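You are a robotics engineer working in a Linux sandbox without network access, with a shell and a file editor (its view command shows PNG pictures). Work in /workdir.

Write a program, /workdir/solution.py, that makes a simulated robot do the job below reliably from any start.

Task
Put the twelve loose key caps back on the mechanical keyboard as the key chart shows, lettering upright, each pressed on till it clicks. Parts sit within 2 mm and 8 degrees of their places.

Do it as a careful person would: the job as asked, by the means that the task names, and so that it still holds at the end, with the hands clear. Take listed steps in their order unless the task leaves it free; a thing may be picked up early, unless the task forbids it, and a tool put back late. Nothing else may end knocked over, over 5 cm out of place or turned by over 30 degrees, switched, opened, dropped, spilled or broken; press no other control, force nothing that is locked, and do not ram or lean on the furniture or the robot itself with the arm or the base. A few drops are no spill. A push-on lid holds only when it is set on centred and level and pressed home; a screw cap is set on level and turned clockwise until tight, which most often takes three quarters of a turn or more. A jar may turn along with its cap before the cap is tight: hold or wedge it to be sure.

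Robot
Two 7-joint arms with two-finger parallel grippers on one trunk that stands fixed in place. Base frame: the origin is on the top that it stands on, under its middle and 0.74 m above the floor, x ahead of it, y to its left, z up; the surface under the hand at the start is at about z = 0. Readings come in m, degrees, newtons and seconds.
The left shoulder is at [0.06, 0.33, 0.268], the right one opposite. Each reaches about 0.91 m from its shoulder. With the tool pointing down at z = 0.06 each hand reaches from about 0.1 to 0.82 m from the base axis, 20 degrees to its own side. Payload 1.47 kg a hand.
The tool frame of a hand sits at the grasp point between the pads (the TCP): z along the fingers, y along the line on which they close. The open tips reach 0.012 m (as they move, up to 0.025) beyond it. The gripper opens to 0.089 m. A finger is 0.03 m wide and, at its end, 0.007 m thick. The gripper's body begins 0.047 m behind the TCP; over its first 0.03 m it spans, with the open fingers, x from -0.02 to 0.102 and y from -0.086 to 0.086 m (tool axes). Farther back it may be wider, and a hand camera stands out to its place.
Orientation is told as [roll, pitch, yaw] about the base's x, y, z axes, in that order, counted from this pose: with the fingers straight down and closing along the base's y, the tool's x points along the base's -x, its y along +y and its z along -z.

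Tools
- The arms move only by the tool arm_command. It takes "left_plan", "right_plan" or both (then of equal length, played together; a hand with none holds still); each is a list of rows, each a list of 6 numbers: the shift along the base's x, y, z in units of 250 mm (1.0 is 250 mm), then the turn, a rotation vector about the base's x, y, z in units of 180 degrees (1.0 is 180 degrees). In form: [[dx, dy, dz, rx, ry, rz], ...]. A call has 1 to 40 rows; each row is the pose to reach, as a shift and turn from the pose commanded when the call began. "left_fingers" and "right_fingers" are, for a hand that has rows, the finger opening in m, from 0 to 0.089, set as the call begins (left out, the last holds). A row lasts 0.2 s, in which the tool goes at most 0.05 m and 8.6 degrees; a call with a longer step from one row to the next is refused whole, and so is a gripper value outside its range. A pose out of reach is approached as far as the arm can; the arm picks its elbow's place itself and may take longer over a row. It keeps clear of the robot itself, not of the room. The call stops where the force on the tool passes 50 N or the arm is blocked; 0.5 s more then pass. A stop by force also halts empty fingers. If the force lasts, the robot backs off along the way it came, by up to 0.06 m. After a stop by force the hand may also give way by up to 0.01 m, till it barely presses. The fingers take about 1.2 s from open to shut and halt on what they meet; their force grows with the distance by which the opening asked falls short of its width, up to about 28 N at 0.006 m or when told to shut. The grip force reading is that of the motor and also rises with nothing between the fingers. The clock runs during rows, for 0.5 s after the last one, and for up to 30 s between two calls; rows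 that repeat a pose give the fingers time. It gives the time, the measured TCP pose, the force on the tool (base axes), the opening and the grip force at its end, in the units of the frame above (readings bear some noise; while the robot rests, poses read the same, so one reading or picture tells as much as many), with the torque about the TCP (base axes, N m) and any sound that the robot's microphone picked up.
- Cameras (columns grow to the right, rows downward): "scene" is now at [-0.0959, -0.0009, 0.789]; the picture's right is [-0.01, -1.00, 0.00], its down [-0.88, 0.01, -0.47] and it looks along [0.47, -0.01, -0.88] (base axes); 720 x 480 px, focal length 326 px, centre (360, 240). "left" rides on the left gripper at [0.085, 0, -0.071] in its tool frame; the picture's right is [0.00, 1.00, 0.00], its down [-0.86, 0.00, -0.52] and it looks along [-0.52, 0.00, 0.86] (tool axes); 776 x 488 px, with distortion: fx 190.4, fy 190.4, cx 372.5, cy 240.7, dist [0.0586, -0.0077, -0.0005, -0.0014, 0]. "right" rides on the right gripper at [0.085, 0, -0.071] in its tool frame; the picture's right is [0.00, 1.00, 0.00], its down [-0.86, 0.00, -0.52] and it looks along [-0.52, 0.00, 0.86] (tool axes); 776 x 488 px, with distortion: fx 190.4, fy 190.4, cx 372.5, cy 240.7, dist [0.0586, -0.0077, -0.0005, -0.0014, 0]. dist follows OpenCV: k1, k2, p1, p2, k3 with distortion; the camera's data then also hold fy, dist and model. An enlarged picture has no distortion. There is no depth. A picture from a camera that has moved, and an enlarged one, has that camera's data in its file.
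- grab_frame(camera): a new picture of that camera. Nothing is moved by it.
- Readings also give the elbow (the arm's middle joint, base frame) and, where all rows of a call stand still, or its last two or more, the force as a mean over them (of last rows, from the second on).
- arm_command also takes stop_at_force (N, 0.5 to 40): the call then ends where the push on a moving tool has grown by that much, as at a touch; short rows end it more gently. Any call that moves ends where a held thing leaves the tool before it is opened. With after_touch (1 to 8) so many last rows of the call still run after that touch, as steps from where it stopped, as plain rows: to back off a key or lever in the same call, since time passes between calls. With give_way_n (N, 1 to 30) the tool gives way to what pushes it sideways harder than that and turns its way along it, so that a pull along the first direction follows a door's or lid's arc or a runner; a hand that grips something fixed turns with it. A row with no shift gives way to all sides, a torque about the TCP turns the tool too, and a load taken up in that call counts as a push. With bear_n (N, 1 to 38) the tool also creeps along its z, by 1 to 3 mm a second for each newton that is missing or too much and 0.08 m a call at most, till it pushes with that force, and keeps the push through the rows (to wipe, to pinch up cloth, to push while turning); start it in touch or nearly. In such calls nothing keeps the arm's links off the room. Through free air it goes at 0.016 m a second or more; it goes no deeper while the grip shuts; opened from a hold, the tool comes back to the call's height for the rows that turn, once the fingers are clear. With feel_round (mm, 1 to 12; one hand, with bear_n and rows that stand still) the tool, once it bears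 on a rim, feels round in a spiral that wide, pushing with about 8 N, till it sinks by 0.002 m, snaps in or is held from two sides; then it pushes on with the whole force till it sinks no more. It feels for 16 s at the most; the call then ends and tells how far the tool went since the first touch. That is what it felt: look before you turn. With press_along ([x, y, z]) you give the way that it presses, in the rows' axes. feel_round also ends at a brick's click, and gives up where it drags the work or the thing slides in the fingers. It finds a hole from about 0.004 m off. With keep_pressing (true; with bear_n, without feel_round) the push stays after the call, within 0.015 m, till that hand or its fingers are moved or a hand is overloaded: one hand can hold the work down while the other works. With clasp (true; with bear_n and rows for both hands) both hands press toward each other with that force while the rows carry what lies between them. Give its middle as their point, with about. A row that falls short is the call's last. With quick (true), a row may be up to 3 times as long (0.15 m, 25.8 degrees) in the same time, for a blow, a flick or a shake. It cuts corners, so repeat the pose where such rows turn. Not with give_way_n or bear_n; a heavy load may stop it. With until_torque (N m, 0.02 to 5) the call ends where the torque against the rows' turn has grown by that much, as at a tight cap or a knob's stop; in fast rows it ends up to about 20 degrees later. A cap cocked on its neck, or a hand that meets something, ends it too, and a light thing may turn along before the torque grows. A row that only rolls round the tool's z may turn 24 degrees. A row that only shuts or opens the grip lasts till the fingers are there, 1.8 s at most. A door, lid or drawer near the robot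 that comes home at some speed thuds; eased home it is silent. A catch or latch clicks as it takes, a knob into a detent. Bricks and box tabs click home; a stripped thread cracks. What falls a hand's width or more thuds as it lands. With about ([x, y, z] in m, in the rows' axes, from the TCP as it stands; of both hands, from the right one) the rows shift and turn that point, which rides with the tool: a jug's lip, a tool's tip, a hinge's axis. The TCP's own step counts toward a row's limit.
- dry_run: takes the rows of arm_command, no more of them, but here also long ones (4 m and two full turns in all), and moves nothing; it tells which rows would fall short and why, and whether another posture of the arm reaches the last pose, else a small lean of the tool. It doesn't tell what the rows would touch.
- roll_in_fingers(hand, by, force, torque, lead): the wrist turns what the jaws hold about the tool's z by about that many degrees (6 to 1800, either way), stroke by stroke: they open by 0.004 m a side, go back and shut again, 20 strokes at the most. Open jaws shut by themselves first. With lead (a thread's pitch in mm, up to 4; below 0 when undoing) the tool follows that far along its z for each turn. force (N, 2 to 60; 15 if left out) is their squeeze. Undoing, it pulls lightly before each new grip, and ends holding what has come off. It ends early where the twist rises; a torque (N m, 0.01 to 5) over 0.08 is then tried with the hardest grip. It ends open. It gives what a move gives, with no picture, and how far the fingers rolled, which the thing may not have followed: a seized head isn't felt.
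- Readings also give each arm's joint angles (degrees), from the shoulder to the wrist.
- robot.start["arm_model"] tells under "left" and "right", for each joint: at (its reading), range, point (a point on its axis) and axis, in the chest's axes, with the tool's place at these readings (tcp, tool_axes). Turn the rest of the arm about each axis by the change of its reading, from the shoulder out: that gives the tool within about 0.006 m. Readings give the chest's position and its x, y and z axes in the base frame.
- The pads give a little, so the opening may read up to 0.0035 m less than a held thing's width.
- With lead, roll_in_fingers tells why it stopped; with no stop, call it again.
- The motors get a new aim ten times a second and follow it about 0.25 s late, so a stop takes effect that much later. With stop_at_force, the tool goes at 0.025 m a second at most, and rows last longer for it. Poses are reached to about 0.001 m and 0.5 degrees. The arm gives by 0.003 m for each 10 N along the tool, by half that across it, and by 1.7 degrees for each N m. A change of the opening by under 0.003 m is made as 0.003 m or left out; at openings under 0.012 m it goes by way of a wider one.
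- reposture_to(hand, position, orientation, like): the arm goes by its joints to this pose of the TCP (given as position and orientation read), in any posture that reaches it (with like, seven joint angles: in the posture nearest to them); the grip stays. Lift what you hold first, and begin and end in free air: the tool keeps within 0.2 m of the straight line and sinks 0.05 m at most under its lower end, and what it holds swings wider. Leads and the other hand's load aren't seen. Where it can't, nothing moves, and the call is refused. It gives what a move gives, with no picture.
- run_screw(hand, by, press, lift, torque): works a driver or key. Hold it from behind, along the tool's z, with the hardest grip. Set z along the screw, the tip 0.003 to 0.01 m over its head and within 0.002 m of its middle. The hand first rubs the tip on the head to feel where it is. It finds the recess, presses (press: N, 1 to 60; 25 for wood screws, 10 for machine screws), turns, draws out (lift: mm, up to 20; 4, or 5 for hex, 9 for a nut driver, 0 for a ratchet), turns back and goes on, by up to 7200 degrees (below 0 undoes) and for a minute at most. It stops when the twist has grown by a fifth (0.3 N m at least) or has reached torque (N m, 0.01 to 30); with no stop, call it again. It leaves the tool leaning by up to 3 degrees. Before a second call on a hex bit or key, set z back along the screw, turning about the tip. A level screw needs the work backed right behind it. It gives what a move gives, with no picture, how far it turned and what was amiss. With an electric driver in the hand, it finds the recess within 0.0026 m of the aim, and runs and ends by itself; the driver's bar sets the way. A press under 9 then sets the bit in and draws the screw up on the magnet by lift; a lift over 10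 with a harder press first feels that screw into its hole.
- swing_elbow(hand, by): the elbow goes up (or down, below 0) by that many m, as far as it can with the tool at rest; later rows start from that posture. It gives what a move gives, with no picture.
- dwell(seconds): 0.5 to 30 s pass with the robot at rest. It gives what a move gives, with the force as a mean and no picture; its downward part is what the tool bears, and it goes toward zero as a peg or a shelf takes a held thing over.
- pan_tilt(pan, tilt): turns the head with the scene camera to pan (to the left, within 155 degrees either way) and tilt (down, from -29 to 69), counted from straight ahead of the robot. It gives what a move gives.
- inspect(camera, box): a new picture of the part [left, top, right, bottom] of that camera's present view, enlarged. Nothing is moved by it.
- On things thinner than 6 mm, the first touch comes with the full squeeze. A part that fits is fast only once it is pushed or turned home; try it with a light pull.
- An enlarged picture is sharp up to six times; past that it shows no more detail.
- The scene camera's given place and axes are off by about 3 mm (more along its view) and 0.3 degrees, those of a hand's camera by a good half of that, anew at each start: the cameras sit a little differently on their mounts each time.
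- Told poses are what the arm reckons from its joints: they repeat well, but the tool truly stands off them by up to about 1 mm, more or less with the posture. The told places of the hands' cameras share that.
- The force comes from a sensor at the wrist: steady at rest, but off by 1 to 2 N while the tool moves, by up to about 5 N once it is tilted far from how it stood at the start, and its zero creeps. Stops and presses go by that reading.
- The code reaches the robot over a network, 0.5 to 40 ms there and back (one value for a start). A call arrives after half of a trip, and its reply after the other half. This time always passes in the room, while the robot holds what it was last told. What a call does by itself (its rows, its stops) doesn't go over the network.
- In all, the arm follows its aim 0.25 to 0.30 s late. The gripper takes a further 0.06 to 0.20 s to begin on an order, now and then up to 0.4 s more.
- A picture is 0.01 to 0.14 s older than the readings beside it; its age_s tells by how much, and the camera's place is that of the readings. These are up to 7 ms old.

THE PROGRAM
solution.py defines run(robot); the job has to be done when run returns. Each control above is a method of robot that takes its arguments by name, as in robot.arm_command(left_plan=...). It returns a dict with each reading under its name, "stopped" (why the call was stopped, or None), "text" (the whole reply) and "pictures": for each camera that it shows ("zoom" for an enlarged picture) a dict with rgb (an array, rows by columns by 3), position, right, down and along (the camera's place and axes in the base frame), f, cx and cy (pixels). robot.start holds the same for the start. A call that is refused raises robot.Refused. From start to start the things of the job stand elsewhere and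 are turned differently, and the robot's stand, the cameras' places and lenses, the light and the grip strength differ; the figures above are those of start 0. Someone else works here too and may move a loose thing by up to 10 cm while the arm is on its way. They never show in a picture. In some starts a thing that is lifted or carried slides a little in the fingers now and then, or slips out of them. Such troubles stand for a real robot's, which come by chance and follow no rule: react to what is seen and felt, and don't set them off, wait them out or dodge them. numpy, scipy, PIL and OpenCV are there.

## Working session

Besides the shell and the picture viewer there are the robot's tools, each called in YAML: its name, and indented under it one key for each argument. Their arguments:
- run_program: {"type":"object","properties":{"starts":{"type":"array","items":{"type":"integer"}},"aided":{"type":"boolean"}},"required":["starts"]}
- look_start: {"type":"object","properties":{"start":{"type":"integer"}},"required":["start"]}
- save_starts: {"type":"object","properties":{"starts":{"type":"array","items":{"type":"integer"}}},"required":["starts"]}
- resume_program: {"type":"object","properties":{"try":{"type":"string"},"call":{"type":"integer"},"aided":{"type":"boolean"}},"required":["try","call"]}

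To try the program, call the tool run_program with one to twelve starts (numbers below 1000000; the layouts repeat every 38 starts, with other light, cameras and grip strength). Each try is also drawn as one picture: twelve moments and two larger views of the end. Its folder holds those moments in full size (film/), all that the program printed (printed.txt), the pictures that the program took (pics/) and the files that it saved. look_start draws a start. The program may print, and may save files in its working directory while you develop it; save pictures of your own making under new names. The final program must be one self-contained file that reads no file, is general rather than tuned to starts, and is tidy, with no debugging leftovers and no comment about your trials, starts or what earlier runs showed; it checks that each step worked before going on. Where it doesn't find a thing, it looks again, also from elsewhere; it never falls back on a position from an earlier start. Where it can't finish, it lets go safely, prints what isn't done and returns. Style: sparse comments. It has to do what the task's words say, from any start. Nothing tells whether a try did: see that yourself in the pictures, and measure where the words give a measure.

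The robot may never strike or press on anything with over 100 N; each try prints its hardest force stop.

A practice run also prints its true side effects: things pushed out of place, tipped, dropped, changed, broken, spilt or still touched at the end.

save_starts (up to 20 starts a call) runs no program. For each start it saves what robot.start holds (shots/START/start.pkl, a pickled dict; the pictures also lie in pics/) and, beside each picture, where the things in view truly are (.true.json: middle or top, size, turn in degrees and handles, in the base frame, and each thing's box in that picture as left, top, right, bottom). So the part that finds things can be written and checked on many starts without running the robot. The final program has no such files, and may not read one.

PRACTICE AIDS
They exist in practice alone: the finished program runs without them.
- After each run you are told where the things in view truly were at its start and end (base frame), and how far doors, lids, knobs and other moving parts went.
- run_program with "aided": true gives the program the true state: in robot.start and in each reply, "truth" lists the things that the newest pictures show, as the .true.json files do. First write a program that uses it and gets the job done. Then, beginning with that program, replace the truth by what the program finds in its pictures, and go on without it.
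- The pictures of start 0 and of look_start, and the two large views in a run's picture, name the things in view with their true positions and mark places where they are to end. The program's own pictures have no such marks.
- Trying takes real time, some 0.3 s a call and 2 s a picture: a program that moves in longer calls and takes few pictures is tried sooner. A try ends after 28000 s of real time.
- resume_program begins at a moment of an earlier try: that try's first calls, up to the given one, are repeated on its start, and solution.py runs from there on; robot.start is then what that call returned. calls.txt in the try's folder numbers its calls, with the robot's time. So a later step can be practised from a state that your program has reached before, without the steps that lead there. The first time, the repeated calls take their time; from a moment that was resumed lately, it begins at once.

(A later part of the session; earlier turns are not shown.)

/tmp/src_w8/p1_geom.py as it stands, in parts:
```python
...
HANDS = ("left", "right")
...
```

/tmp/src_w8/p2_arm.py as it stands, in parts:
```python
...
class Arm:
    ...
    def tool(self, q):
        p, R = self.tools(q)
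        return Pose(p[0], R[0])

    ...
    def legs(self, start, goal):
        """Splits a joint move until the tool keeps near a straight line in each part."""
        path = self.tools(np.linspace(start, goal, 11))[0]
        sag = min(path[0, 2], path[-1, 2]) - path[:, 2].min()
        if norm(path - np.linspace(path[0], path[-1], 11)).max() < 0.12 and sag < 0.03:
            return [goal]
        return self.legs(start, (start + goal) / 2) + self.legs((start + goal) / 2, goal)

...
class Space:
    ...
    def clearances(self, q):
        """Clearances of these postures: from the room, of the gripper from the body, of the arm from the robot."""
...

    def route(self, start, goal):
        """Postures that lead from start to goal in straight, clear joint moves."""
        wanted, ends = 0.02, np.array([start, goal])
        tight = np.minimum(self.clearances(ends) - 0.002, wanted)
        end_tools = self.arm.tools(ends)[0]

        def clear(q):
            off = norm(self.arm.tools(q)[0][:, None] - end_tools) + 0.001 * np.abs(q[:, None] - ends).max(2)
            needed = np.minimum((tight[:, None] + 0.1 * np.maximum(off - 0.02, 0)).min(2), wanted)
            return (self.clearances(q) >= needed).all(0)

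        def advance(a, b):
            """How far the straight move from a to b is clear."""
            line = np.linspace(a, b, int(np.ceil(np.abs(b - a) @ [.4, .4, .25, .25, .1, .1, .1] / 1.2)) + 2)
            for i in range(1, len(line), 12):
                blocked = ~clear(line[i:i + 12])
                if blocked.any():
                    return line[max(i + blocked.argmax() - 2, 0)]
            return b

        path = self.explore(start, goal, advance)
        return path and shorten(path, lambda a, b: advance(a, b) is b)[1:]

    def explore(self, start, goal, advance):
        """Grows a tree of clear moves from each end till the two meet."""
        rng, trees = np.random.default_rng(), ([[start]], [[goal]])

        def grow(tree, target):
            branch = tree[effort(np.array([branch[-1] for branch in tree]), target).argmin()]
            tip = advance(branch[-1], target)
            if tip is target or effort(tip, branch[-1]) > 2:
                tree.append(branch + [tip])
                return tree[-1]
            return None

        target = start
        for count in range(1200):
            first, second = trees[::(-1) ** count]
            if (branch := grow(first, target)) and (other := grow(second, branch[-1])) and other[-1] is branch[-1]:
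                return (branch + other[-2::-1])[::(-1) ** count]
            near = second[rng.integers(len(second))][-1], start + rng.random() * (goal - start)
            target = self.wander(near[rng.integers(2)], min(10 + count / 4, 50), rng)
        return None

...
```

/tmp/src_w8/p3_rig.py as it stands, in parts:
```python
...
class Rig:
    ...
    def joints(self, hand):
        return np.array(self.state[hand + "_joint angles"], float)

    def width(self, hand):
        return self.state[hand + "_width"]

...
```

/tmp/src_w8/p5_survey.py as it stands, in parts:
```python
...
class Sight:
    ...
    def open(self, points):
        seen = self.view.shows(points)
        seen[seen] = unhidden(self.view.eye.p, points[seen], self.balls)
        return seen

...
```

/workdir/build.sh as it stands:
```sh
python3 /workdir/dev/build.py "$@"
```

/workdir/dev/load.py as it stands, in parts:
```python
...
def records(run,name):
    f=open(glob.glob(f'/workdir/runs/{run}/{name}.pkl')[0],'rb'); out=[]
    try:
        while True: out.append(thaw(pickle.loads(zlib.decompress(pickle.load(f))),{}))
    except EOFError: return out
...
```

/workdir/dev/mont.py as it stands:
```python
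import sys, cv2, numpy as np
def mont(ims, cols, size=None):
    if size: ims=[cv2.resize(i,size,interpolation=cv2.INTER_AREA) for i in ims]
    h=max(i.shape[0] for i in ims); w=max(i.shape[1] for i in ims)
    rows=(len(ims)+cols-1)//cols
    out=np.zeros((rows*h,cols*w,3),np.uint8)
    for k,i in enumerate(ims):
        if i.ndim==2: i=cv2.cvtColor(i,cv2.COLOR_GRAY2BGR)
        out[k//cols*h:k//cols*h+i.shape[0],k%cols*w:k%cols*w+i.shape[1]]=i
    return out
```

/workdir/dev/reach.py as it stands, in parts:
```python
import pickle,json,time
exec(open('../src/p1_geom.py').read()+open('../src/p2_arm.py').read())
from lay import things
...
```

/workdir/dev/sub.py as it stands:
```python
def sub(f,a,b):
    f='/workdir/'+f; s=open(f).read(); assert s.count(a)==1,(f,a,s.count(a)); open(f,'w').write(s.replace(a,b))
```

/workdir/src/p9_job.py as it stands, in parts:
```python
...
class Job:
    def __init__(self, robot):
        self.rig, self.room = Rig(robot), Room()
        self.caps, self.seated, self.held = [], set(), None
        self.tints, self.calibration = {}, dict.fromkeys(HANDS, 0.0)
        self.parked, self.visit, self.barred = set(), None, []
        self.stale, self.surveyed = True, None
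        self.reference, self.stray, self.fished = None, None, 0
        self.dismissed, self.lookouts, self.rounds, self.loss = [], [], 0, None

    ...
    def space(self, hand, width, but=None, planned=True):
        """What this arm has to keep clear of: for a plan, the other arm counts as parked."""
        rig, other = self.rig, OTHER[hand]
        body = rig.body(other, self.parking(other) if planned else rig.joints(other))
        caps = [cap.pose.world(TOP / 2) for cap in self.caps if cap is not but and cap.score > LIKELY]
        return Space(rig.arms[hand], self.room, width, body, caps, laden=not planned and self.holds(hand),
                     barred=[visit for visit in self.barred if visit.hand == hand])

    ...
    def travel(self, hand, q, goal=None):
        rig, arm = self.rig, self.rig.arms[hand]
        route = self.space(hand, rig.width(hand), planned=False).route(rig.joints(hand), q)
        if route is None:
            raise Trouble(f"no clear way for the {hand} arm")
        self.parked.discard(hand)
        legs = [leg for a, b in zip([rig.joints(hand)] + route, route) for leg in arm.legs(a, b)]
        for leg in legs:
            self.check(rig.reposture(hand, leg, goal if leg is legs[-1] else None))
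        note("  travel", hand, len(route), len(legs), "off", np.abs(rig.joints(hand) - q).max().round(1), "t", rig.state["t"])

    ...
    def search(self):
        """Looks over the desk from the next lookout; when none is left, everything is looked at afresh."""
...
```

```bash
cd /workdir; python3 - <<'E'
exec(open('dev/sub.py').read())
sub('src/p2_arm.py','''    def route(self, start, goal):
        """Postures that lead from start to goal in straight, clear joint moves."""
        wanted, ends = 0.02, np.array([start, goal])
        tight = np.minimum(self.clearances(ends) - 0.002, wanted)
''','''    def route(self, start, goal, margin, trail=()):
        """Postures that lead from start to goal in straight, clear joint moves; the trail may show the way out."""
        wanted, ends = np.array([[0.02], [margin], [margin]]), np.array([start, goal])
        tight = np.minimum(self.clearances(ends) - 0.002, wanted)
''')
sub('src/p2_arm.py','''        path = self.explore(start, goal, advance)
''','''        path = self.explore(start, goal, advance, trail)
''')
sub('src/p2_arm.py','''    def explore(self, start, goal, advance):''','''    def explore(self, start, goal, advance, trail):''')
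sub('src/p2_arm.py','''        target = start
        for count''','''        for q in trail:
            grow(trees[0], q)
        target = start
        for count''')
E
cat > dev/rt1.py <<'E'
exec(open('/workdir/dev/load.py').read())
S=records('051_start43','states')
by={}
for c,j in S: by.setdefault(c,j)
job=by[484]
rig=job.rig
for q in ([56,27,37,125,-56,14,-138.],[77,23,18,125,-51,14,-122.],[78,50,46,90,-66,82,138.],[49,28,41,125,-100,18,-85.]):
    q=np.array(q)
    sp=job.space('right',0.034,planned=False)
    print(q, sp.clearances(q[None]).ravel(), rig.arms['right'].tool(q).p)
    for m in (0.012,0.006):
      out=[]
      for k in range(6):
        t=time.time(); r=sp.route(rig.joints('right'),q,m); out.append((r and len(r), round(time.time()-t,1)))
      print('  ',m,out)
E
python3 dev/rt1.py
```

```text
[  56.   27.   37.  125.  -56.   14. -138.] [0.0359 0.0116 0.0193] [-0.0064  0.2267  0.0726]
   0.012 [(6, 2.9), (3, 2.1), (3, 1.4), (5, 2.8), (2, 0.9), (3, 2.1)]
   0.006 [(3, 1.0), (3, 1.3), (6, 1.5), (6, 1.7), (3, 0.8), (8, 1.6)]
[  77.   23.   18.  125.  -51.   14. -122.] [0.0316 0.0197 0.0237] [-0.011   0.2246  0.0665]
   0.012 [(13, 6.1), (3, 3.4), (3, 4.7), (3, 3.8), (2, 5.1), (None, 6.5)]
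   0.006 [(21, 5.2), (None, 6.4), (2, 1.5), (3, 3.8), (3, 5.9), (3, 2.8)]
[ 78.  50.  46.  90. -66.  82. 138.] [0.025  0.0161 0.0136] [-0.0388  0.2381  0.0588]
   0.012 [(3, 5.0), (5, 5.3), (7, 5.0), (8, 5.2), (None, 6.2), (None, 6.4)]
   0.006 [(5, 1.6), (8, 4.1), (5, 1.2), (3, 3.6), (7, 2.2), (5, 2.1)]
[  49.   28.   41.  125. -100.   18.  -85.] [0.0321 0.01   0.0167] [0.0335 0.2244 0.069 ]
   0.012 [(4, 3.0), (3, 1.5), (4, 1.8), (5, 2.0), (3, 1.6), (3, 1.2)]
   0.006 [(3, 0.6), (5, 3.2), (7, 1.4), (3, 1.0), (2, 0.7), (8, 0.6)]
```

```bash
cd /workdir; cat > dev/rt2.py <<'E'
exec(open('/workdir/dev/load.py').read())
import re,ast
for f in sorted(glob.glob('/workdir/runs/0[45]*/notes.txt')):
    L=[l for l in open(f) if 'SPLIT' in l and re.search(r'@ \d+ 0 ',l)]
    if not L: continue
    run=f.split('/')[3]
    job=records(run,'states')[-1][1]
    for l in L:
        m=re.search(r'@ (\d+) (\d) (\w+) (\[.*?\]) (\[.*?\])',l); h=m[3]; a,b=np.array(eval(m[4])),np.array(eval(m[5]))
        sp=job.space(h,0.03); c=sp.clearances(np.linspace(a,b,5))
        print(run,m[1],h,(c[1]*1000).round(),(c[2]*1000).round())
E
python3 dev/rt2.py; grep -c "finds no way" runs/0[45]*/notes.txt | grep -v ":0"
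```

```text
040_start42 463 right [232. 238. 243. 247. 251.] [110. 109. 108. 108. 108.]
040_start42 464 right [251. 255. 258. 261. 263.] [108. 108. 107. 106. 106.]
040_start45 572 right [44. 35. 34. 44. 39.] [79. 69. 64. 63. 68.]
040_start52 483 right [188. 197. 207. 216. 226.] [76. 77. 78. 80. 81.]
040_start52 484 right [229. 236. 237. 238. 238.] [85. 86. 87. 88. 88.]
041_start74 509 right [156. 166. 175. 183. 190.] [60. 60. 60. 60. 61.]
041_start74 510 right [191. 196. 199. 202. 204.] [61. 61. 62. 62. 63.]
042_start43 519 left [93. 94. 96. 97. 99.] [19. 19. 19. 19. 19.]
042_start43 520 left [99. 98. 97. 95. 94.] [16. 18. 19. 21. 23.]
042_start46 526 right [169. 184. 203. 219. 237.] [163. 159. 156. 152. 148.]
042_start46 527 right [237. 256. 275. 287. 295.] [148. 145. 141. 138. 134.]
042_start72 392 right [158. 170. 180. 188. 196.] [65. 65. 65. 65. 66.]
042_start72 393 right [194. 200. 204. 208. 211.] [62. 63. 64. 66. 68.]
048_start72 403 right [150. 162. 172. 182. 191.] [65. 65. 65. 65. 66.]
048_start72 404 right [189. 196. 202. 207. 210.] [61. 63. 64. 66. 68.]
048_start76 320 right [29. 25. 24. 24. 27.] [59. 55. 52. 50. 47.]
048_start76 321 right [25. 21. 17.  9.  3.] [43. 38. 34. 28. 21.]
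048_start76 461 right [72. 67. 61. 49. 38.] [88. 83. 77. 67. 57.]
048_start76 462 right [41. 30. 20. 10.  1.] [60. 50. 41. 27. 11.]
049_start109 645 left [184. 195. 205. 216. 225.] [119. 119. 118. 118. 117.]
049_start109 646 left [223. 232. 240. 248. 254.] [117. 117. 116. 116. 115.]
049_start87 416 right [123. 133. 142. 151. 160.] [74. 72. 70. 67. 66.]
049_start87 417 right [158. 168. 177. 186. 194.] [66. 65. 65. 65. 66.]
049_start87 418 right [195. 200. 203. 206. 209.] [66. 65. 65. 65. 65.]
049_start87 419 right [212. 214. 216. 217. 218.] [65. 67. 68. 69. 71.]
049_start93 430 right [238. 243. 246. 250. 252.] [106. 106. 106. 105. 105.]
049_start93 431 right [253. 255. 257. 257. 257.] [105. 105. 105. 104. 103.]
050_start110 370 right [155. 164. 173. 181. 187.] [54. 53. 52. 52. 52.]
050_start110 371 right [185. 191. 197. 202. 203.] [51. 51. 52. 53. 55.]
051_start110 350 right [154. 164. 172. 180. 188.] [55. 53. 52. 52. 52.]
051_start110 351 right [187. 193. 197. 199. 201.] [52. 52. 52. 53. 54.]
051_start43 536 right [31. 32. 32. 33. 34.] [17. 18. 19. 21. 23.]
051_start43 537 right [37. 36. 33. 30. 26.] [24. 26. 28. 26. 24.]
runs/040_start45/notes.txt:1
runs/042_start43/notes.txt:1
runs/048_start76/notes.txt:2
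runs/051_start43/notes.txt:1
```

```bash
cd /workdir; python3 - <<'E'
exec(open('dev/sub.py').read())
sub('src/p9_job.py','''        route = self.space(hand, rig.width(hand), planned=False).route(rig.joints(hand), q)
''','''        space, start = self.space(hand, rig.width(hand), planned=False), rig.joints(hand)
        route = space.route(start, q, 0.02) or space.route(start, q, 0.012, self.trails[hand])
''')
sub('src/p9_job.py','''        legs = [leg for a, b in zip([rig.joints(hand)] + route, route) for leg in arm.legs(a, b)]
        for leg in legs:
''','''        legs = [leg for a, b in zip([start] + route, route) for leg in arm.legs(a, b)]
        for leg in legs:
            self.trails[hand] = [rig.joints(hand)] + self.trails[hand][:24]
''')
sub('src/p9_job.py','''        self.parked, self.visit, self.barred = set(), None, []
''','''        self.parked, self.visit, self.barred, self.trails = set(), None, [], dict.fromkeys(HANDS, [])
''')
sub('src/p2_arm.py','''"""Postures that lead from start to goal in straight, clear joint moves; the trail may show the way out."""''','''"""Postures from start to goal in straight joint moves, this far off the robot; the trail shows a way out."""''')
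E
sed -i 's/dict.fromkeys(HANDS, \[\])/{hand: [] for hand in HANDS}/' src/p9_job.py; grep -n "trails" src/p9_job.py; sh build.sh
```

```text
18:        self.parked, self.visit, self.barred, self.trails = set(), None, [], {hand: [] for hand in HANDS}
52:        route = space.route(start, q, 0.02) or space.route(start, q, 0.012, self.trails[hand])
58:            self.trails[hand] = [rig.joints(hand)] + self.trails[hand][:24]
2032 lines
```

run_program:
  starts: [43,81,119,76]

```text
start 43: the program ran to its end; ended at 806 s after 689 calls; force stops 0; side effects: none; picture: runs/052_start43/film.png
truly, at the start (base frame, m): key cap middle [0.235, 0.353, 0.006], turned -172.0 degrees; key cap middle [0.168, 0.29, 0.006], turned 165.0 degrees; key cap middle [0.263, -0.256, 0.006], turned -90.0 degrees; key cap middle [0.02, -0.227, 0.006], turned 100.0 degrees; key cap middle [0.031, -0.087, 0.006], turned -98.0 degrees; key cap middle [0.403, 0.301, 0.006], turned 43.0 degrees; key cap middle [0.322, -0.04, 0.006], turned -109.0 degrees; key cap middle [-0.009, 0.245, 0.006], turned 7.0 degrees; key cap middle [0.04, 0.255, 0.006], turned 96.0 degrees; key cap middle [0.329, 0.157, 0.006], turned 169.0 degrees; key cap middle [0.143, -0.282, 0.006], turned -145.0 degrees; key cap middle [0.28, -0.115, 0.006], turned -141.0 degrees; key chart middle [0.44, 0.043, 0.089], turned -88.0 degrees; mechanical keyboard middle [0.18, 0.05, 0.018], turned -90.0 degrees
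truly, at the end (base frame, m): key cap middle [0.235, 0.176, 0.03], turned -89.0 degrees; key cap middle [0.235, 0.157, 0.03], turned -90.0 degrees; key cap middle [0.235, 0.138, 0.03], turned -90.0 degrees; key cap middle [0.235, 0.119, 0.03], turned -90.0 degrees; key cap middle [0.235, 0.09, 0.03], turned -90.0 degrees; key cap middle [0.235, 0.071, 0.03], turned -90.0 degrees; key cap middle [0.235, 0.052, 0.03], turned -90.0 degrees; key cap middle [0.235, 0.033, 0.03], turned -90.0 degrees; key cap middle [0.235, 0.005, 0.03], turned -90.0 degrees; key cap middle [0.235, -0.014, 0.03], turned -90.0 degrees; key cap middle [0.235, -0.033, 0.03], turned -90.0 degrees; key cap middle [0.235, -0.052, 0.03], turned -90.0 degrees
TROUBLE the right hand cannot go on from there
TROUBLE the left hand cannot go on from there
TROUBLE the right hand does not reach
All twelve caps are on.

start 81: the program ran to its end; ended at 768 s after 675 calls; force stops 0; side effects: none; picture: runs/052_start81/film.png
truly, at the start (base frame, m): key cap middle [0.235, 0.353, 0.006], turned -172.0 degrees; key cap middle [0.168, 0.29, 0.006], turned 165.0 degrees; key cap middle [0.263, -0.256, 0.006], turned -90.0 degrees; key cap middle [0.02, -0.227, 0.006], turned 100.0 degrees; key cap middle [0.031, -0.087, 0.006], turned -98.0 degrees; key cap middle [0.403, 0.301, 0.006], turned 43.0 degrees; key cap middle [0.322, -0.04, 0.006], turned -109.0 degrees; key cap middle [-0.009, 0.245, 0.006], turned 7.0 degrees; key cap middle [0.04, 0.255, 0.006], turned 96.0 degrees; key cap middle [0.329, 0.157, 0.006], turned 169.0 degrees; key cap middle [0.143, -0.282, 0.006], turned -145.0 degrees; key cap middle [0.28, -0.115, 0.006], turned -141.0 degrees; key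 chart middle [0.44, 0.043, 0.089], turned -88.0 degrees; mechanical keyboard middle [0.18, 0.05, 0.018], turned -90.0 degrees
truly, at the end (base frame, m): key cap middle [0.234, 0.177, 0.03], turned -90.0 degrees; key cap middle [0.234, 0.158, 0.03], turned -90.0 degrees; key cap middle [0.234, 0.139, 0.03], turned -90.0 degrees; key cap middle [0.234, 0.12, 0.03], turned -90.0 degrees; key cap middle [0.234, 0.091, 0.03], turned -90.0 degrees; key cap middle [0.235, 0.072, 0.03], turned -90.0 degrees; key cap middle [0.235, 0.053, 0.03], turned -90.0 degrees; key cap middle [0.235, 0.034, 0.03], turned -90.0 degrees; key cap middle [0.235, 0.005, 0.03], turned -90.0 degrees; key cap middle [0.235, -0.014, 0.03], turned -90.0 degrees; key cap middle [0.235, -0.033, 0.03], turned -90.0 degrees; key cap middle [0.235, -0.052, 0.03], turned -90.0 degrees
TROUBLE the right hand cannot go on from there
TROUBLE the left hand cannot go on from there
All twelve caps are on.

start 119: the program ran to its end; ended at 868 s after 745 calls; force stops 0; side effects: none; picture: runs/052_start119/film.png
truly, at the start (base frame, m): key cap middle [0.235, 0.353, 0.006], turned -172.0 degrees; key cap middle [0.168, 0.29, 0.006], turned 165.0 degrees; key cap middle [0.263, -0.256, 0.006], turned -90.0 degrees; key cap middle [0.02, -0.227, 0.006], turned 100.0 degrees; key cap middle [0.031, -0.087, 0.006], turned -98.0 degrees; key cap middle [0.403, 0.301, 0.006], turned 43.0 degrees; key cap middle [0.322, -0.04, 0.006], turned -109.0 degrees; key cap middle [-0.009, 0.245, 0.006], turned 7.0 degrees; key cap middle [0.04, 0.255, 0.006], turned 96.0 degrees; key cap middle [0.329, 0.157, 0.006], turned 169.0 degrees; key cap middle [0.143, -0.282, 0.006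], turned -145.0 degrees; key cap middle [0.28, -0.115, 0.006], turned -141.0 degrees; key chart middle [0.44, 0.043, 0.089], turned -88.0 degrees; mechanical keyboard middle [0.18, 0.05, 0.018], turned -90.0 degrees
truly, at the end (base frame, m): key cap middle [0.234, 0.177, 0.03], turned -90.0 degrees; key cap middle [0.234, 0.158, 0.03], turned -90.0 degrees; key cap middle [0.234, 0.139, 0.03], turned -90.0 degrees; key cap middle [0.234, 0.119, 0.03], turned -90.0 degrees; key cap middle [0.234, 0.091, 0.03], turned -90.0 degrees; key cap middle [0.234, 0.072, 0.03], turned -90.0 degrees; key cap middle [0.234, 0.053, 0.03], turned -90.0 degrees; key cap middle [0.234, 0.034, 0.03], turned -90.0 degrees; key cap middle [0.235, 0.005, 0.03], turned -90.0 degrees; key cap middle [0.235, -0.014, 0.03], turned -90.0 degrees; key cap middle [0.235, -0.033, 0.03], turned -90.0 degrees; key cap middle [0.235, -0.052, 0.03], turned -90.0 degrees
TROUBLE the right hand cannot go on from there
TROUBLE the left hand cannot go on from there
TROUBLE the right hand cannot go on from there
TROUBLE the left hand cannot go on from there
TROUBLE the left hand cannot go on from there
TROUBLE the right hand cannot go on from there
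All twelve caps are on.

start 76: the program ran to its end; ended at 906 s after 784 calls; force stops 0; side effects: none; picture: runs/052_start76/film.png
truly, at the start (base frame, m): key cap middle [0.181, 0.348, 0.006], turned -142.0 degrees; key cap middle [0.151, 0.257, 0.006], turned -92.0 degrees; key cap middle [0.126, -0.268, 0.006], turned 178.0 degrees; key cap middle [0.033, -0.155, 0.006], turned -111.0 degrees; key cap middle [0.052, -0.219, 0.006], turned 22.0 degrees; key cap middle [0.29, 0.37, 0.006], turned 106.0 degrees; key cap middle [0.124, -0.208, 0.006], turned 115.0 degrees; key cap middle [0.002, 0.161, 0.006], turned -6.0 degrees; key cap middle [-0.054, 0.267, 0.006], turned -69.0 degrees; key cap middle [0.224, 0.314, 0.006], turned 15.0 degrees; key cap middle [0.284, -0.261, 0.006], turned 7.0 degrees; key cap middle [0.287, 0.03, 0.006], turned -62.0 degrees; key chart middle [0.432, 0.037, 0.089], turned -95.0 degrees; colour ink cartridge middle [0.221, 0.749, 0.11], turned -90.0 degrees; black ink cartridge middle [0.221, 0.776, 0.11], turned -90.0 degrees; clogged print head middle [0.216, 0.76, 0.095], turned -90.0 degrees
truly, at the end (base frame, m): key cap middle [0.235, 0.176, 0.03], turned -90.0 degrees; key cap middle [0.235, 0.157, 0.03], turned -90.0 degrees; key cap middle [0.235, 0.138, 0.03], turned -90.0 degrees; key cap middle [0.235, 0.119, 0.03], turned -90.0 degrees; key cap middle [0.235, 0.09, 0.03], turned -91.0 degrees; key cap middle [0.235, 0.071, 0.03], turned -90.0 degrees; key cap middle [0.235, 0.052, 0.03], turned -90.0 degrees; key cap middle [0.235, 0.033, 0.03], turned -90.0 degrees; key cap middle [0.235, 0.004, 0.03], turned -90.0 degrees; key cap middle [0.235, -0.015, 0.03], turned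 -90.0 degrees; key cap middle [0.235, -0.034, 0.03], turned -90.0 degrees; key cap middle [0.235, -0.053, 0.03], turned -90.0 degrees
TROUBLE a cap slipped out of the fingers
TROUBLE the right arm finds no way
TROUBLE the right hand cannot go on from there
TROUBLE a cap slipped out of the fingers
TROUBLE a cap slipped out of the fingers
All twelve caps are on.
```

```bash
cd /workdir; sh build.sh final; python3 dev/lint.py; awk 'length>120{print FILENAME": "FNR": "length}' solution.py; grep -n "note(\|open(\|pickle\|truth\|WEDGE\|print(" solution.py; sed -n 1,115p solution.py
```

```text
1891 lines
unused def __mul__
undefined set()
856:    def open(self, points):
875:        return points[self.open(points) & unblocked(self.view.eye.p, points, room) & room.on_desk(points)]
935:    seen = [sight.open(points) & unblocked(sight.view.eye.p, points, room) for sight in sights]
1862:            print(trouble)
1879:        print(f"Not done: {missing} not on the keyboard." if missing else "All twelve caps are on.")
"""Puts the twelve loose F-row key caps back on the keyboard."""
import functools
import itertools
from dataclasses import dataclass

import cv2
import numpy as np
from scipy import ndimage
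from scipy.optimize import least_squares
from scipy.spatial.transform import Rotation

HANDS = ("left", "right")
OTHER = {"left": "right", "right": "left"}
UP = np.array([0.0, 0.0, 1.0])
TOOL_DOWN = np.diag([-1.0, 1.0, -1.0])
TIP = 0.025  # fingertips beyond the TCP at a cap's width
PAD = 0.03

# Cap axes: x along the lettering, y toward its top, z up, origin in the middle of the rim.
NUMBERS = range(1, 13)
PRINT_KEY = 13  # stands close enough to F12 to count as its neighbour
CAP_WIDTH, TOP_WIDTH, CAP_HEIGHT = 0.0181, 0.0136, 0.0116
UPRIGHT, ON_SIDE, INVERTED = 0, 101, 180  # the tilts at which a cap rests
GRIP_HEIGHT = 0.0055  # fingertips above the rim

# Keyboard axes: x along the rows, y toward the F row, origin under its middle.
PITCH = 0.01905
CASE = np.array([0.362, 0.144, 0.019])
KEY_TOP, STEM_TOP, SLIDER_Z, SEAT_Z = 0.036, 0.029, 0.025, 0.0242
ROW_Y = 0.0541
SLOT_X = (np.array([2.5, 3.5, 4.5, 5.5, 7, 8, 9, 10, 11.5, 12.5, 13.5, 14.5]) - 9.125) * PITCH
CHART = np.array([0.42, 0.143, 0.179])


class Trouble(Exception):
    """A step did not work out."""


class Slip(Trouble):
    """The held cap left the fingers."""


def turn(axis, degrees):
    return Rotation.from_euler(axis, degrees, degrees=True).as_matrix()


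def rotvec(R):
    return Rotation.from_matrix(R).as_rotvec(degrees=True)


def angle(R):
    return np.degrees(np.arccos(np.clip((np.trace(R, axis1=-2, axis2=-1) - 1) / 2, -1, 1)))


def wrap(degrees):
    return (degrees + 180) % 360 - 180


def group(number):
    """Which block of the F row a key belongs to."""
    return min((number - 1) // 4, 2)


def norm(v):
    return np.linalg.norm(v, axis=-1)


@dataclass(eq=False)
class Pose:
    p: np.ndarray
    R: np.ndarray

    @staticmethod
    def flat(x, y, yaw, z=0.0):
        return Pose(np.array([x, y, z], float), turn("z", yaw))

    def __mul__(self, other):
        return Pose(self.p + self.R @ other.p, self.R @ other.R)

    def inverse(self):
        return Pose(-self.R.T @ self.p, self.R.T)

    def world(self, points):
        return np.asarray(points) @ self.R.T + self.p

    def local(self, points):
        return (np.asarray(points) - self.p) @ self.R

    def shifted(self, by):
        return Pose(self.p + by, self.R)

    def near(self, other, distance, degrees):
        return norm(self.p - other.p) < distance and angle(self.R @ other.R.T) < degrees

    @property
    def yaw(self):
        return np.degrees(np.arctan2(self.R[1, 0], self.R[0, 0]))


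def box_distance(points, low, high):
    d = np.maximum(np.asarray(low) - points, points - np.asarray(high))
    return norm(np.maximum(d, 0)) + np.minimum(d.max(-1), 0)


def capsule_distance(points, a, b, radius):
    """Distances (..., points, capsules) from points to the capsules' skins."""
    d = b - a
    length2 = np.maximum((d * d).sum(-1), 1e-9)[..., None, :]
    along = points @ np.swapaxes(d, -1, -2) - (a * d).sum(-1)[..., None, :]
    t = np.clip(along / length2, 0, 1)
    far2 = (points ** 2).sum(-1)[..., None] - 2 * points @ np.swapaxes(a, -1, -2) + (a * a).sum(-1)[..., None, :]
    return np.sqrt(np.maximum(far2 + t * (t * length2 - 2 * along), 0)) - radius


# ---------------------------------------------------------------- the robot's body
```

```bash
cd /workdir; cat src/p4_legend.py src/p5_survey.py | cut -c1-200
```

```text
# ---------------------------------------------------------------- reading the caps

# Outlines of the bold sans lettering, in hundredths of the type size.
GLYPHS = {
    "F": "57,69 7,69 7,0 21,0 21,25 56,25 56,36 21,36 21,58 57,58",
    "0": "25,70 18,68 13,65 8,58 4,43 4,26 7,13 13,4 23,-1 33,-1 43,4 49,14 52,29 52,42 49,56 45,63 40,67 35,69"
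         " / 27,59 31,58 35,55 38,44 37,22 35,13 30,10 26,10 22,13 19,20 18,27 19,51 22,56",
    "1": "24,69 7,58 7,47 24,57 24,10 7,10 7,0 53,0 53,10 37,10 37,69",
    "2": "13,67 6,60 4,50 17,49 21,57 27,59 32,58 35,54 35,48 30,40 15,26 6,16 3,10 3,0 51,0 51,11 19,11 24,18"
         " 43,35 47,40 50,49 48,60 42,67 32,70 21,70",
    "3": "19,69 12,66 7,61 4,51 17,50 21,57 26,59 31,58 35,55 36,50 35,44 30,41 20,40 20,30 35,27 38,22 37,15"
         " 34,12 28,10 21,12 16,20 2,19 7,7 15,1 25,-1 38,0 48,6 52,15 52,22 49,28 45,32 38,35 44,38 48,43 50,48"
         " 49,58 46,64 38,69 28,70",
    "4": "31,69 2,25 2,14 33,14 33,0 46,0 46,14 55,14 55,24 46,24 46,69 / 33,55 33,24 13,24",
    "5": "7,69 4,31 17,31 24,35 30,35 36,31 38,22 35,14 29,10 22,11 18,14 16,19 3,18 5,10 10,4 18,0 29,-1 39,1"
         " 46,6 51,13 53,24 51,33 45,41 38,45 26,46 18,42 19,58 48,58 48,69",
    "6": "24,70 15,66 7,56 4,44 4,25 7,12 13,4 20,0 33,-1 43,3 49,9 52,19 51,32 45,41 36,45 25,44 17,39 18,48"
         " 21,55 27,59 33,58 37,52 50,54 46,63 40,68 34,70"
         " / 26,34 34,32 38,25 38,19 36,14 33,11 29,10 22,13 18,21 19,29 22,33",
    "7": "4,69 4,58 38,58 22,32 15,11 14,0 28,0 32,22 40,39 51,58 51,69",
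    "8": "20,69 10,64 5,56 5,49 10,39 15,36 9,32 5,27 3,21 3,13 7,6 15,1 23,-1 38,0 46,5 51,13 52,21 51,26 48,31"
         " 40,36 48,43 50,48 50,55 47,63 39,68 31,70 / 24,30 32,30 37,26 37,15 32,9 24,9 18,13 17,23 19,28"
         " / 26,60 32,59 36,54 36,45 34,42 29,40 22,42 19,47 20,56 22,59",
    "9": "30,70 19,69 11,65 7,60 4,50 4,42 6,35 9,30 13,26 19,24 27,24 38,29 36,17 30,10 23,10 17,17 5,15 6,10"
         " 11,4 15,1 22,-1 35,0 42,5 49,14 52,28 51,46 47,59 40,67"
         " / 26,59 31,58 34,56 37,47 36,38 28,34 22,36 19,39 18,45 19,54 23,58",
}
INK_CELL, INK_SIZE = 0.00005, 401
TOP = UP * CAP_HEIGHT


def grid(xs, ys, z=0.0):
    x, y = np.meshgrid(xs, ys)
    return np.dstack([x, y, np.full_like(x, z)])


def span(half, step):
    return np.arange(-round(half / step), round(half / step) + 1) * step


def standardise(values):
    values = values - values.mean(-1, keepdims=True)
    return values / (norm(values)[..., None] + 1e-6)


@functools.cache
def ink_map(number, blur):
    outlines, advance = [], 0
    for letter in f"F{number}":
        for outline in GLYPHS[letter].split("/"):
            outlines.append(np.array([point.split(",") for point in outline.split()], float) + [advance, 0])
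        advance += 61.1 if letter == "F" else 55.6
    heights = np.concatenate(outlines)[:, 1]
    scale = min(0.00687 / np.ptp(heights), 0.0119 / advance)
    middle = [advance / 2, (heights.max() + heights.min()) / 2]
    fine = [(((outline - middle) * scale + [0, 0.00067]) / INK_CELL + INK_SIZE / 2) * 4 - 0.5 for outline in outlines]
    image = cv2.fillPoly(np.zeros((INK_SIZE * 4,) * 2, np.float32), [np.rint(x).astype(np.int32) for x in fine], 1)
    image = cv2.resize(image, (INK_SIZE,) * 2, interpolation=cv2.INTER_AREA)
    return cv2.GaussianBlur(image, (0, 0), blur / INK_CELL)


def ink_at(number, blur, points):
    cells = np.moveaxis(points[..., 1::-1], -1, 0) / INK_CELL + INK_SIZE // 2
    return ndimage.map_coordinates(ink_map(number, round(blur, 4)), cells, order=1)


@functools.cache
def legend_bank():
    """Every legend at every turn, on a disc of half-millimetre cells."""
    points = grid(span(0.0065, 0.0005), span(0.0065, 0.0005))
    inside, yaws = norm(points) < 0.0066, np.arange(0, 360, 10)
    bank = [[ink_at(number, 0.0004, points[inside] @ turn("z", yaw)) for yaw in yaws] for number in NUMBERS]
    return inside, yaws, standardise(np.array(bank, np.float32))


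@dataclass
class Reading:
    number: int
    pose: Pose
    score: float
    lead: float = 0.0


def align(view, pose, points, shades, slack):
    """Moves a pattern, within its slack (mm and degrees, own axes), till it lies on the picture's."""
    points = points.reshape(-1, 3)
    free = np.diag(np.array(slack, float))[np.nonzero(slack)]
    u, v = standardise(points[:, :2].T)
    shadows = np.linalg.qr(np.transpose([u ** i * v ** j for i in range(3) for j in range(4) if i + j < 4]))[0]

    def level(values):
        return standardise(values - shadows @ (values @ shadows))

    shades = level(shades.ravel())

    def moved(x):
        by = x @ free
        return pose * Pose(by[:3] / 1000, Rotation.from_rotvec(by[3:], degrees=True).as_matrix())

    def misfit(x):
        return np.r_[level(np.sqrt(view.shade(moved(x).world(points)))) - shades, 0.01 * x]

    def slope(x):
        return np.array([(misfit(x + d) - misfit(x - d)) / 0.04 for d in 0.02 * np.eye(len(x))]).T

    fit = least_squares(misfit, np.zeros(len(free)), slope, method="lm", xtol=1e-3, ftol=1e-3, max_nfev=30)
    return moved(fit.x), 1 - (fit.fun[:len(shades)] ** 2).sum() / 2


def fit_legend(view, pose, number):
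    grain = view.grain(pose.world(TOP))
    step = max(0.00015, 0.6 * grain)
    points = grid(span(0.0062, step), span(0.005, step) + 0.0006)
    shades = -ink_at(number, max(0.0001, 0.8 * grain), points)
    top, score = align(view, pose.shifted(pose.R @ TOP), points, shades, (3, 3, 0, 0, 0, 10))
    return Reading(number, top.shifted(-top.R @ TOP), score)


def read_cap(view, guess, reach=0.005):
    """The legend that shows best in the plane of the guessed cap's top, within reach of its middle."""
    inside, yaws, bank = legend_bank()
    steps = span(reach + 0.0065, 0.0005)
    fine = (steps[:, None] + span(0.00017, 0.00017)).ravel()
    patch = cv2.resize(view.sample(guess.world(grid(fine, fine, CAP_HEIGHT)), view.gray), (len(steps),) * 2,
                       interpolation=cv2.INTER_AREA)
    ink = 1 - patch / (cv2.morphologyEx(patch, cv2.MORPH_CLOSE, disc(3)) + 3)
    windows = np.lib.stride_tricks.sliding_window_view(ink, inside.shape)[:, :, inside]
    scores = np.tensordot(bank, standardise(windows), (2, 2)) * np.minimum(windows.std(-1) / 0.06, 1)
    best = scores.reshape(len(NUMBERS), -1).max(1)
    readings = []
    for n in np.argsort(-best)[:4]:
        if best[n] > max(0.5, best.max() - 0.12):
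            k, row, column = np.unravel_index(scores[n].argmax(), scores[n].shape)
            x, y = steps[np.array([column, row]) + len(inside) // 2]
            readings.append(fit_legend(view, guess * Pose.flat(x, y, yaws[k]), NUMBERS[n]))
    readings.sort(key=lambda reading: -reading.score)
    if not readings or readings[0].score < 0.72:
        return None
    readings[0].lead = readings[0].score - readings[1].score if len(readings) > 1 else 0.1
    return readings[0]


# ---------------------------------------------------------------- finding things on the desk

# Keys in pitches: row's middle, from, to, brightness.
KEYS = [(y, 0, 15, 0.6) for y in (1.2, 0.2, -0.8, -1.8, -2.8)] + [
    (1.2, 0, 13, 1), (0.2, 1.5, 13.5, 1), (-0.8, 1.75, 12.75, 1), (-1.8, 2.25, 12.25, 1), (-2.8, 3.75, 10, 1),
    (2.8, 0, 1, 1), (-1.8, 16.25, 17.25, 1)] + [(y, 15.25, 18.25, 1) for y in (2.8, 1.2, 0.2, -2.8)]


def blueness(view):
    rgb = cv2.GaussianBlur(view.rgb.astype(np.float32), (0, 0), 0.7) + 4
    return np.log(rgb[..., 2] / rgb[..., 0])


def desk_tint(view):
    points = grid(span(0.3, 0.01) + 0.3, span(0.55, 0.01))
    values = view.sample(points, blueness(view))[view.shows(points)]
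    return np.median(values[np.abs(values - np.percentile(values, 85)) < 0.1])


def disc(radius):
    return cv2.getStructuringElement(cv2.MORPH_ELLIPSE, (2 * radius + 1,) * 2)


def unhidden(eye, points, balls):
    """Which points no ball hides from the eye."""
    middles, radius = balls
    towards, far = middles - eye, norm(middles - eye)
    keep = far > radius + 0.012
    towards, edge = (towards / far[:, None])[keep], np.sqrt(1 - (radius[keep] / far[keep]) ** 2)
    rays = (points - eye).reshape(-1, 3).astype(np.float32)
    rays /= norm(rays)[:, None]
    clear = [(part @ np.float32(towards.T) < edge).all(1) for part in np.array_split(rays, len(rays) // 4000 + 1)]
    return np.concatenate(clear).reshape(points.shape[:-1])


def unblocked(eye, points, room):
    """Which points neither the keyboard nor the chart hides from the eye."""
    rays = eye - points
    heights = (0.002, 0.012, 0.025, 0.05, 0.08, 0.11, 0.14, 0.16, 0.172)
    return np.all([room.to_things(points + rays * np.minimum(height / rays[..., 2:], 1)) > 0.003
                   for height in heights], 0)


class Sight:
    """A plain picture of the desk, with what the robot hid of it."""

    def __init__(self, view, tint, balls):
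        self.view, self.balls = view, balls
        self.off_desk = tint - blueness(view)

    def open(self, points):
        seen = self.view.shows(points)
        seen[seen] = unhidden(self.view.eye.p, points[seen], self.balls)
        return seen

    def desk(self, points):
        return (np.abs(self.view.sample(points, self.off_desk)) < 0.13) & self.view.shows(points)

    def bare(self, points):
        """Whether nothing but the desk shows at all these points."""
        return bool(self.view.shows(points).all() and (self.view.sample(points, self.off_desk) < 0.07).all())

    def spots(self, room):
        """Places of the small things that lie on the desk."""
        points = cv2.resize(room.cells(), None, fx=2, fy=2, interpolation=cv2.INTER_LINEAR) + TOP / 2
        off = np.clip(self.view.sample(points, self.off_desk), 0, 0.3)
        small = cv2.GaussianBlur(cv2.morphologyEx(off, cv2.MORPH_TOPHAT, disc(8)), (0, 0), 2)
        peaks = (small == cv2.dilate(small, disc(6))) & (small > 0.06)
        points = points[peaks][np.argsort(-small[peaks])]
        return points[self.open(points) & unblocked(self.view.eye.p, points, room) & room.on_desk(points)]


def measure_desk(room, sights):
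    """Takes the desk's far and side edges as walls."""
    points = room.cells()
    desk = cv2.morphologyEx(np.any([sight.desk(points) for sight in sights], 0).astype(np.uint8),
                            cv2.MORPH_OPEN, disc(2))
    xs, ys = points[desk.sum(1) > 12, 0, 0], points[0, desk.sum(0) > 12, 1]
    if not len(xs) or not len(ys):
        raise Trouble("the desk is not in view")
    room.desk = np.array([[xs.min(), ys.min()], [xs.max(), ys.max()]])


def scan(image, pattern, cell, middle, yaws):
    """Where the pattern matches best in a square top view round this middle: score and pose."""
    best, half = (-1.0, None), (len(image) - 1) / 2
    for yaw in yaws:
        turned = cv2.warpAffine(image, cv2.getRotationMatrix2D((half, half), float(yaw), 1), image.shape)
        scores = cv2.matchTemplate(turned, pattern, cv2.TM_CCOEFF_NORMED)
        _, score, _, corner = cv2.minMaxLoc(scores)
        if score > best[0]:
            offset = (corner + (np.array(pattern.shape[::-1]) - 1) / 2 - half) * cell
            best = score, Pose.flat(*middle[:2], yaw) * Pose.flat(*offset, 0)
    return best


def key_blocks(seated):
    middles = {number: SLOT_X[number - 1] / PITCH + 9.125 for number in seated}
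    return KEYS + [(ROW_Y / PITCH, x - 0.5, x + 0.5, 0.6 if group(number) == 1 else 1) for number, x in middles.items()]


def keyboard_pattern(cell, seated):
    points = grid(span(0.178, cell), span(0.068, cell), KEY_TOP - 0.003)
    x, y = points[..., 0] / PITCH + 9.125, points[..., 1] / PITCH
    shades, soft = np.zeros(x.shape, np.float32), max(cell, 0.005) / PITCH
    for row, begin, end, level in key_blocks(seated):
        inside = np.minimum(np.minimum(x - begin, end - x), 0.52 - np.abs(y - row))
        shades = np.maximum(shades, level * np.clip(inside / soft + 0.4, 0, 1))
    return points, shades.astype(np.float32)


def find_keyboard(views, seated):
    """The keyboard's pose, as the median over the views that agree with the best one; None if none shows it."""
    cell, middle, found = 0.006, [0.3, 0], []
    points = grid(span(0.8, cell) + middle[0], span(0.8, cell) + middle[1], KEY_TOP)
    grain = np.random.default_rng(0).normal(0, 6, points.shape[:2]).astype(np.float32)
    for view in views:
        image = view.sample(points, cv2.GaussianBlur(view.gray, (0, 0), 1)) + grain
        _, guess = scan(image, keyboard_pattern(cell, seated)[1], cell, middle, range(0, 360, 5))
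        found.append(align(view, guess, *keyboard_pattern(0.002, seated), (10, 10, 0, 0, 0, 4)))
    best, top = max(found, key=lambda match: match[1])
    note("  keyboard", *[f"{score:.2f} {(pose.p[:2] * 1000).round(1)} {pose.yaw:.1f}" for pose, score in found])
    if top < 0.6:
        return None
    offs = [best.inverse() * pose for pose, score in found if score > top - 0.15 and pose.near(best, 0.015, 3)]
    return best * Pose.flat(*np.median([(*off.p[:2], off.yaw) for off in offs], 0))


def covered(room, sights, points):
    """1 where something covers the desk in every sight, -1 where the desk shows, 0 where it is hidden."""
    seen = [sight.open(points) & unblocked(sight.view.eye.p, points, room) for sight in sights]
    desk = np.any([sight.desk(points) for sight in sights], 0)
    return np.where(desk, -1, np.any(seen, 0)).astype(np.float32)


def find_chart(room, sights):
    """The tent card behind the keyboard, by the front and the ends of its foot."""
    cell, middle = 0.003, room.keyboard.world([0, 0.25, 0])
    room.chart = None
    points = grid(span(0.42, cell) + middle[0], span(0.42, cell) + middle[1])
    image = np.where(room.to_keyboard(points) < 0.02, -1, covered(room, sights, points)).astype(np.float32)
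    foot = grid(span(CHART[0] / 2 + 0.03, cell), span(0.03, cell))
    pattern = np.float32((np.abs(foot[..., 0]) < CHART[0] / 2) & (foot[..., 1] > 0))
    score, front = scan(cv2.GaussianBlur(image, (0, 0), 1), pattern, cell, middle, room.keyboard.yaw + span(40, 1))
    if score > 0.75:
        room.chart = front * Pose.flat(0, CHART[1] / 2, 0)


def map_clutter(room, sights):
    points = room.cells()
    room.clutter = None
    things = (covered(room, sights, points) > 0) & room.on_desk(points) & (room.to_things(points) > 0.015)
    things = cv2.morphologyEx(things.astype(np.uint8), cv2.MORPH_OPEN, disc(4))
    room.clutter = np.minimum(cv2.distanceTransform(1 - things, cv2.DIST_L2, 5) * room.CELL, 1)
```

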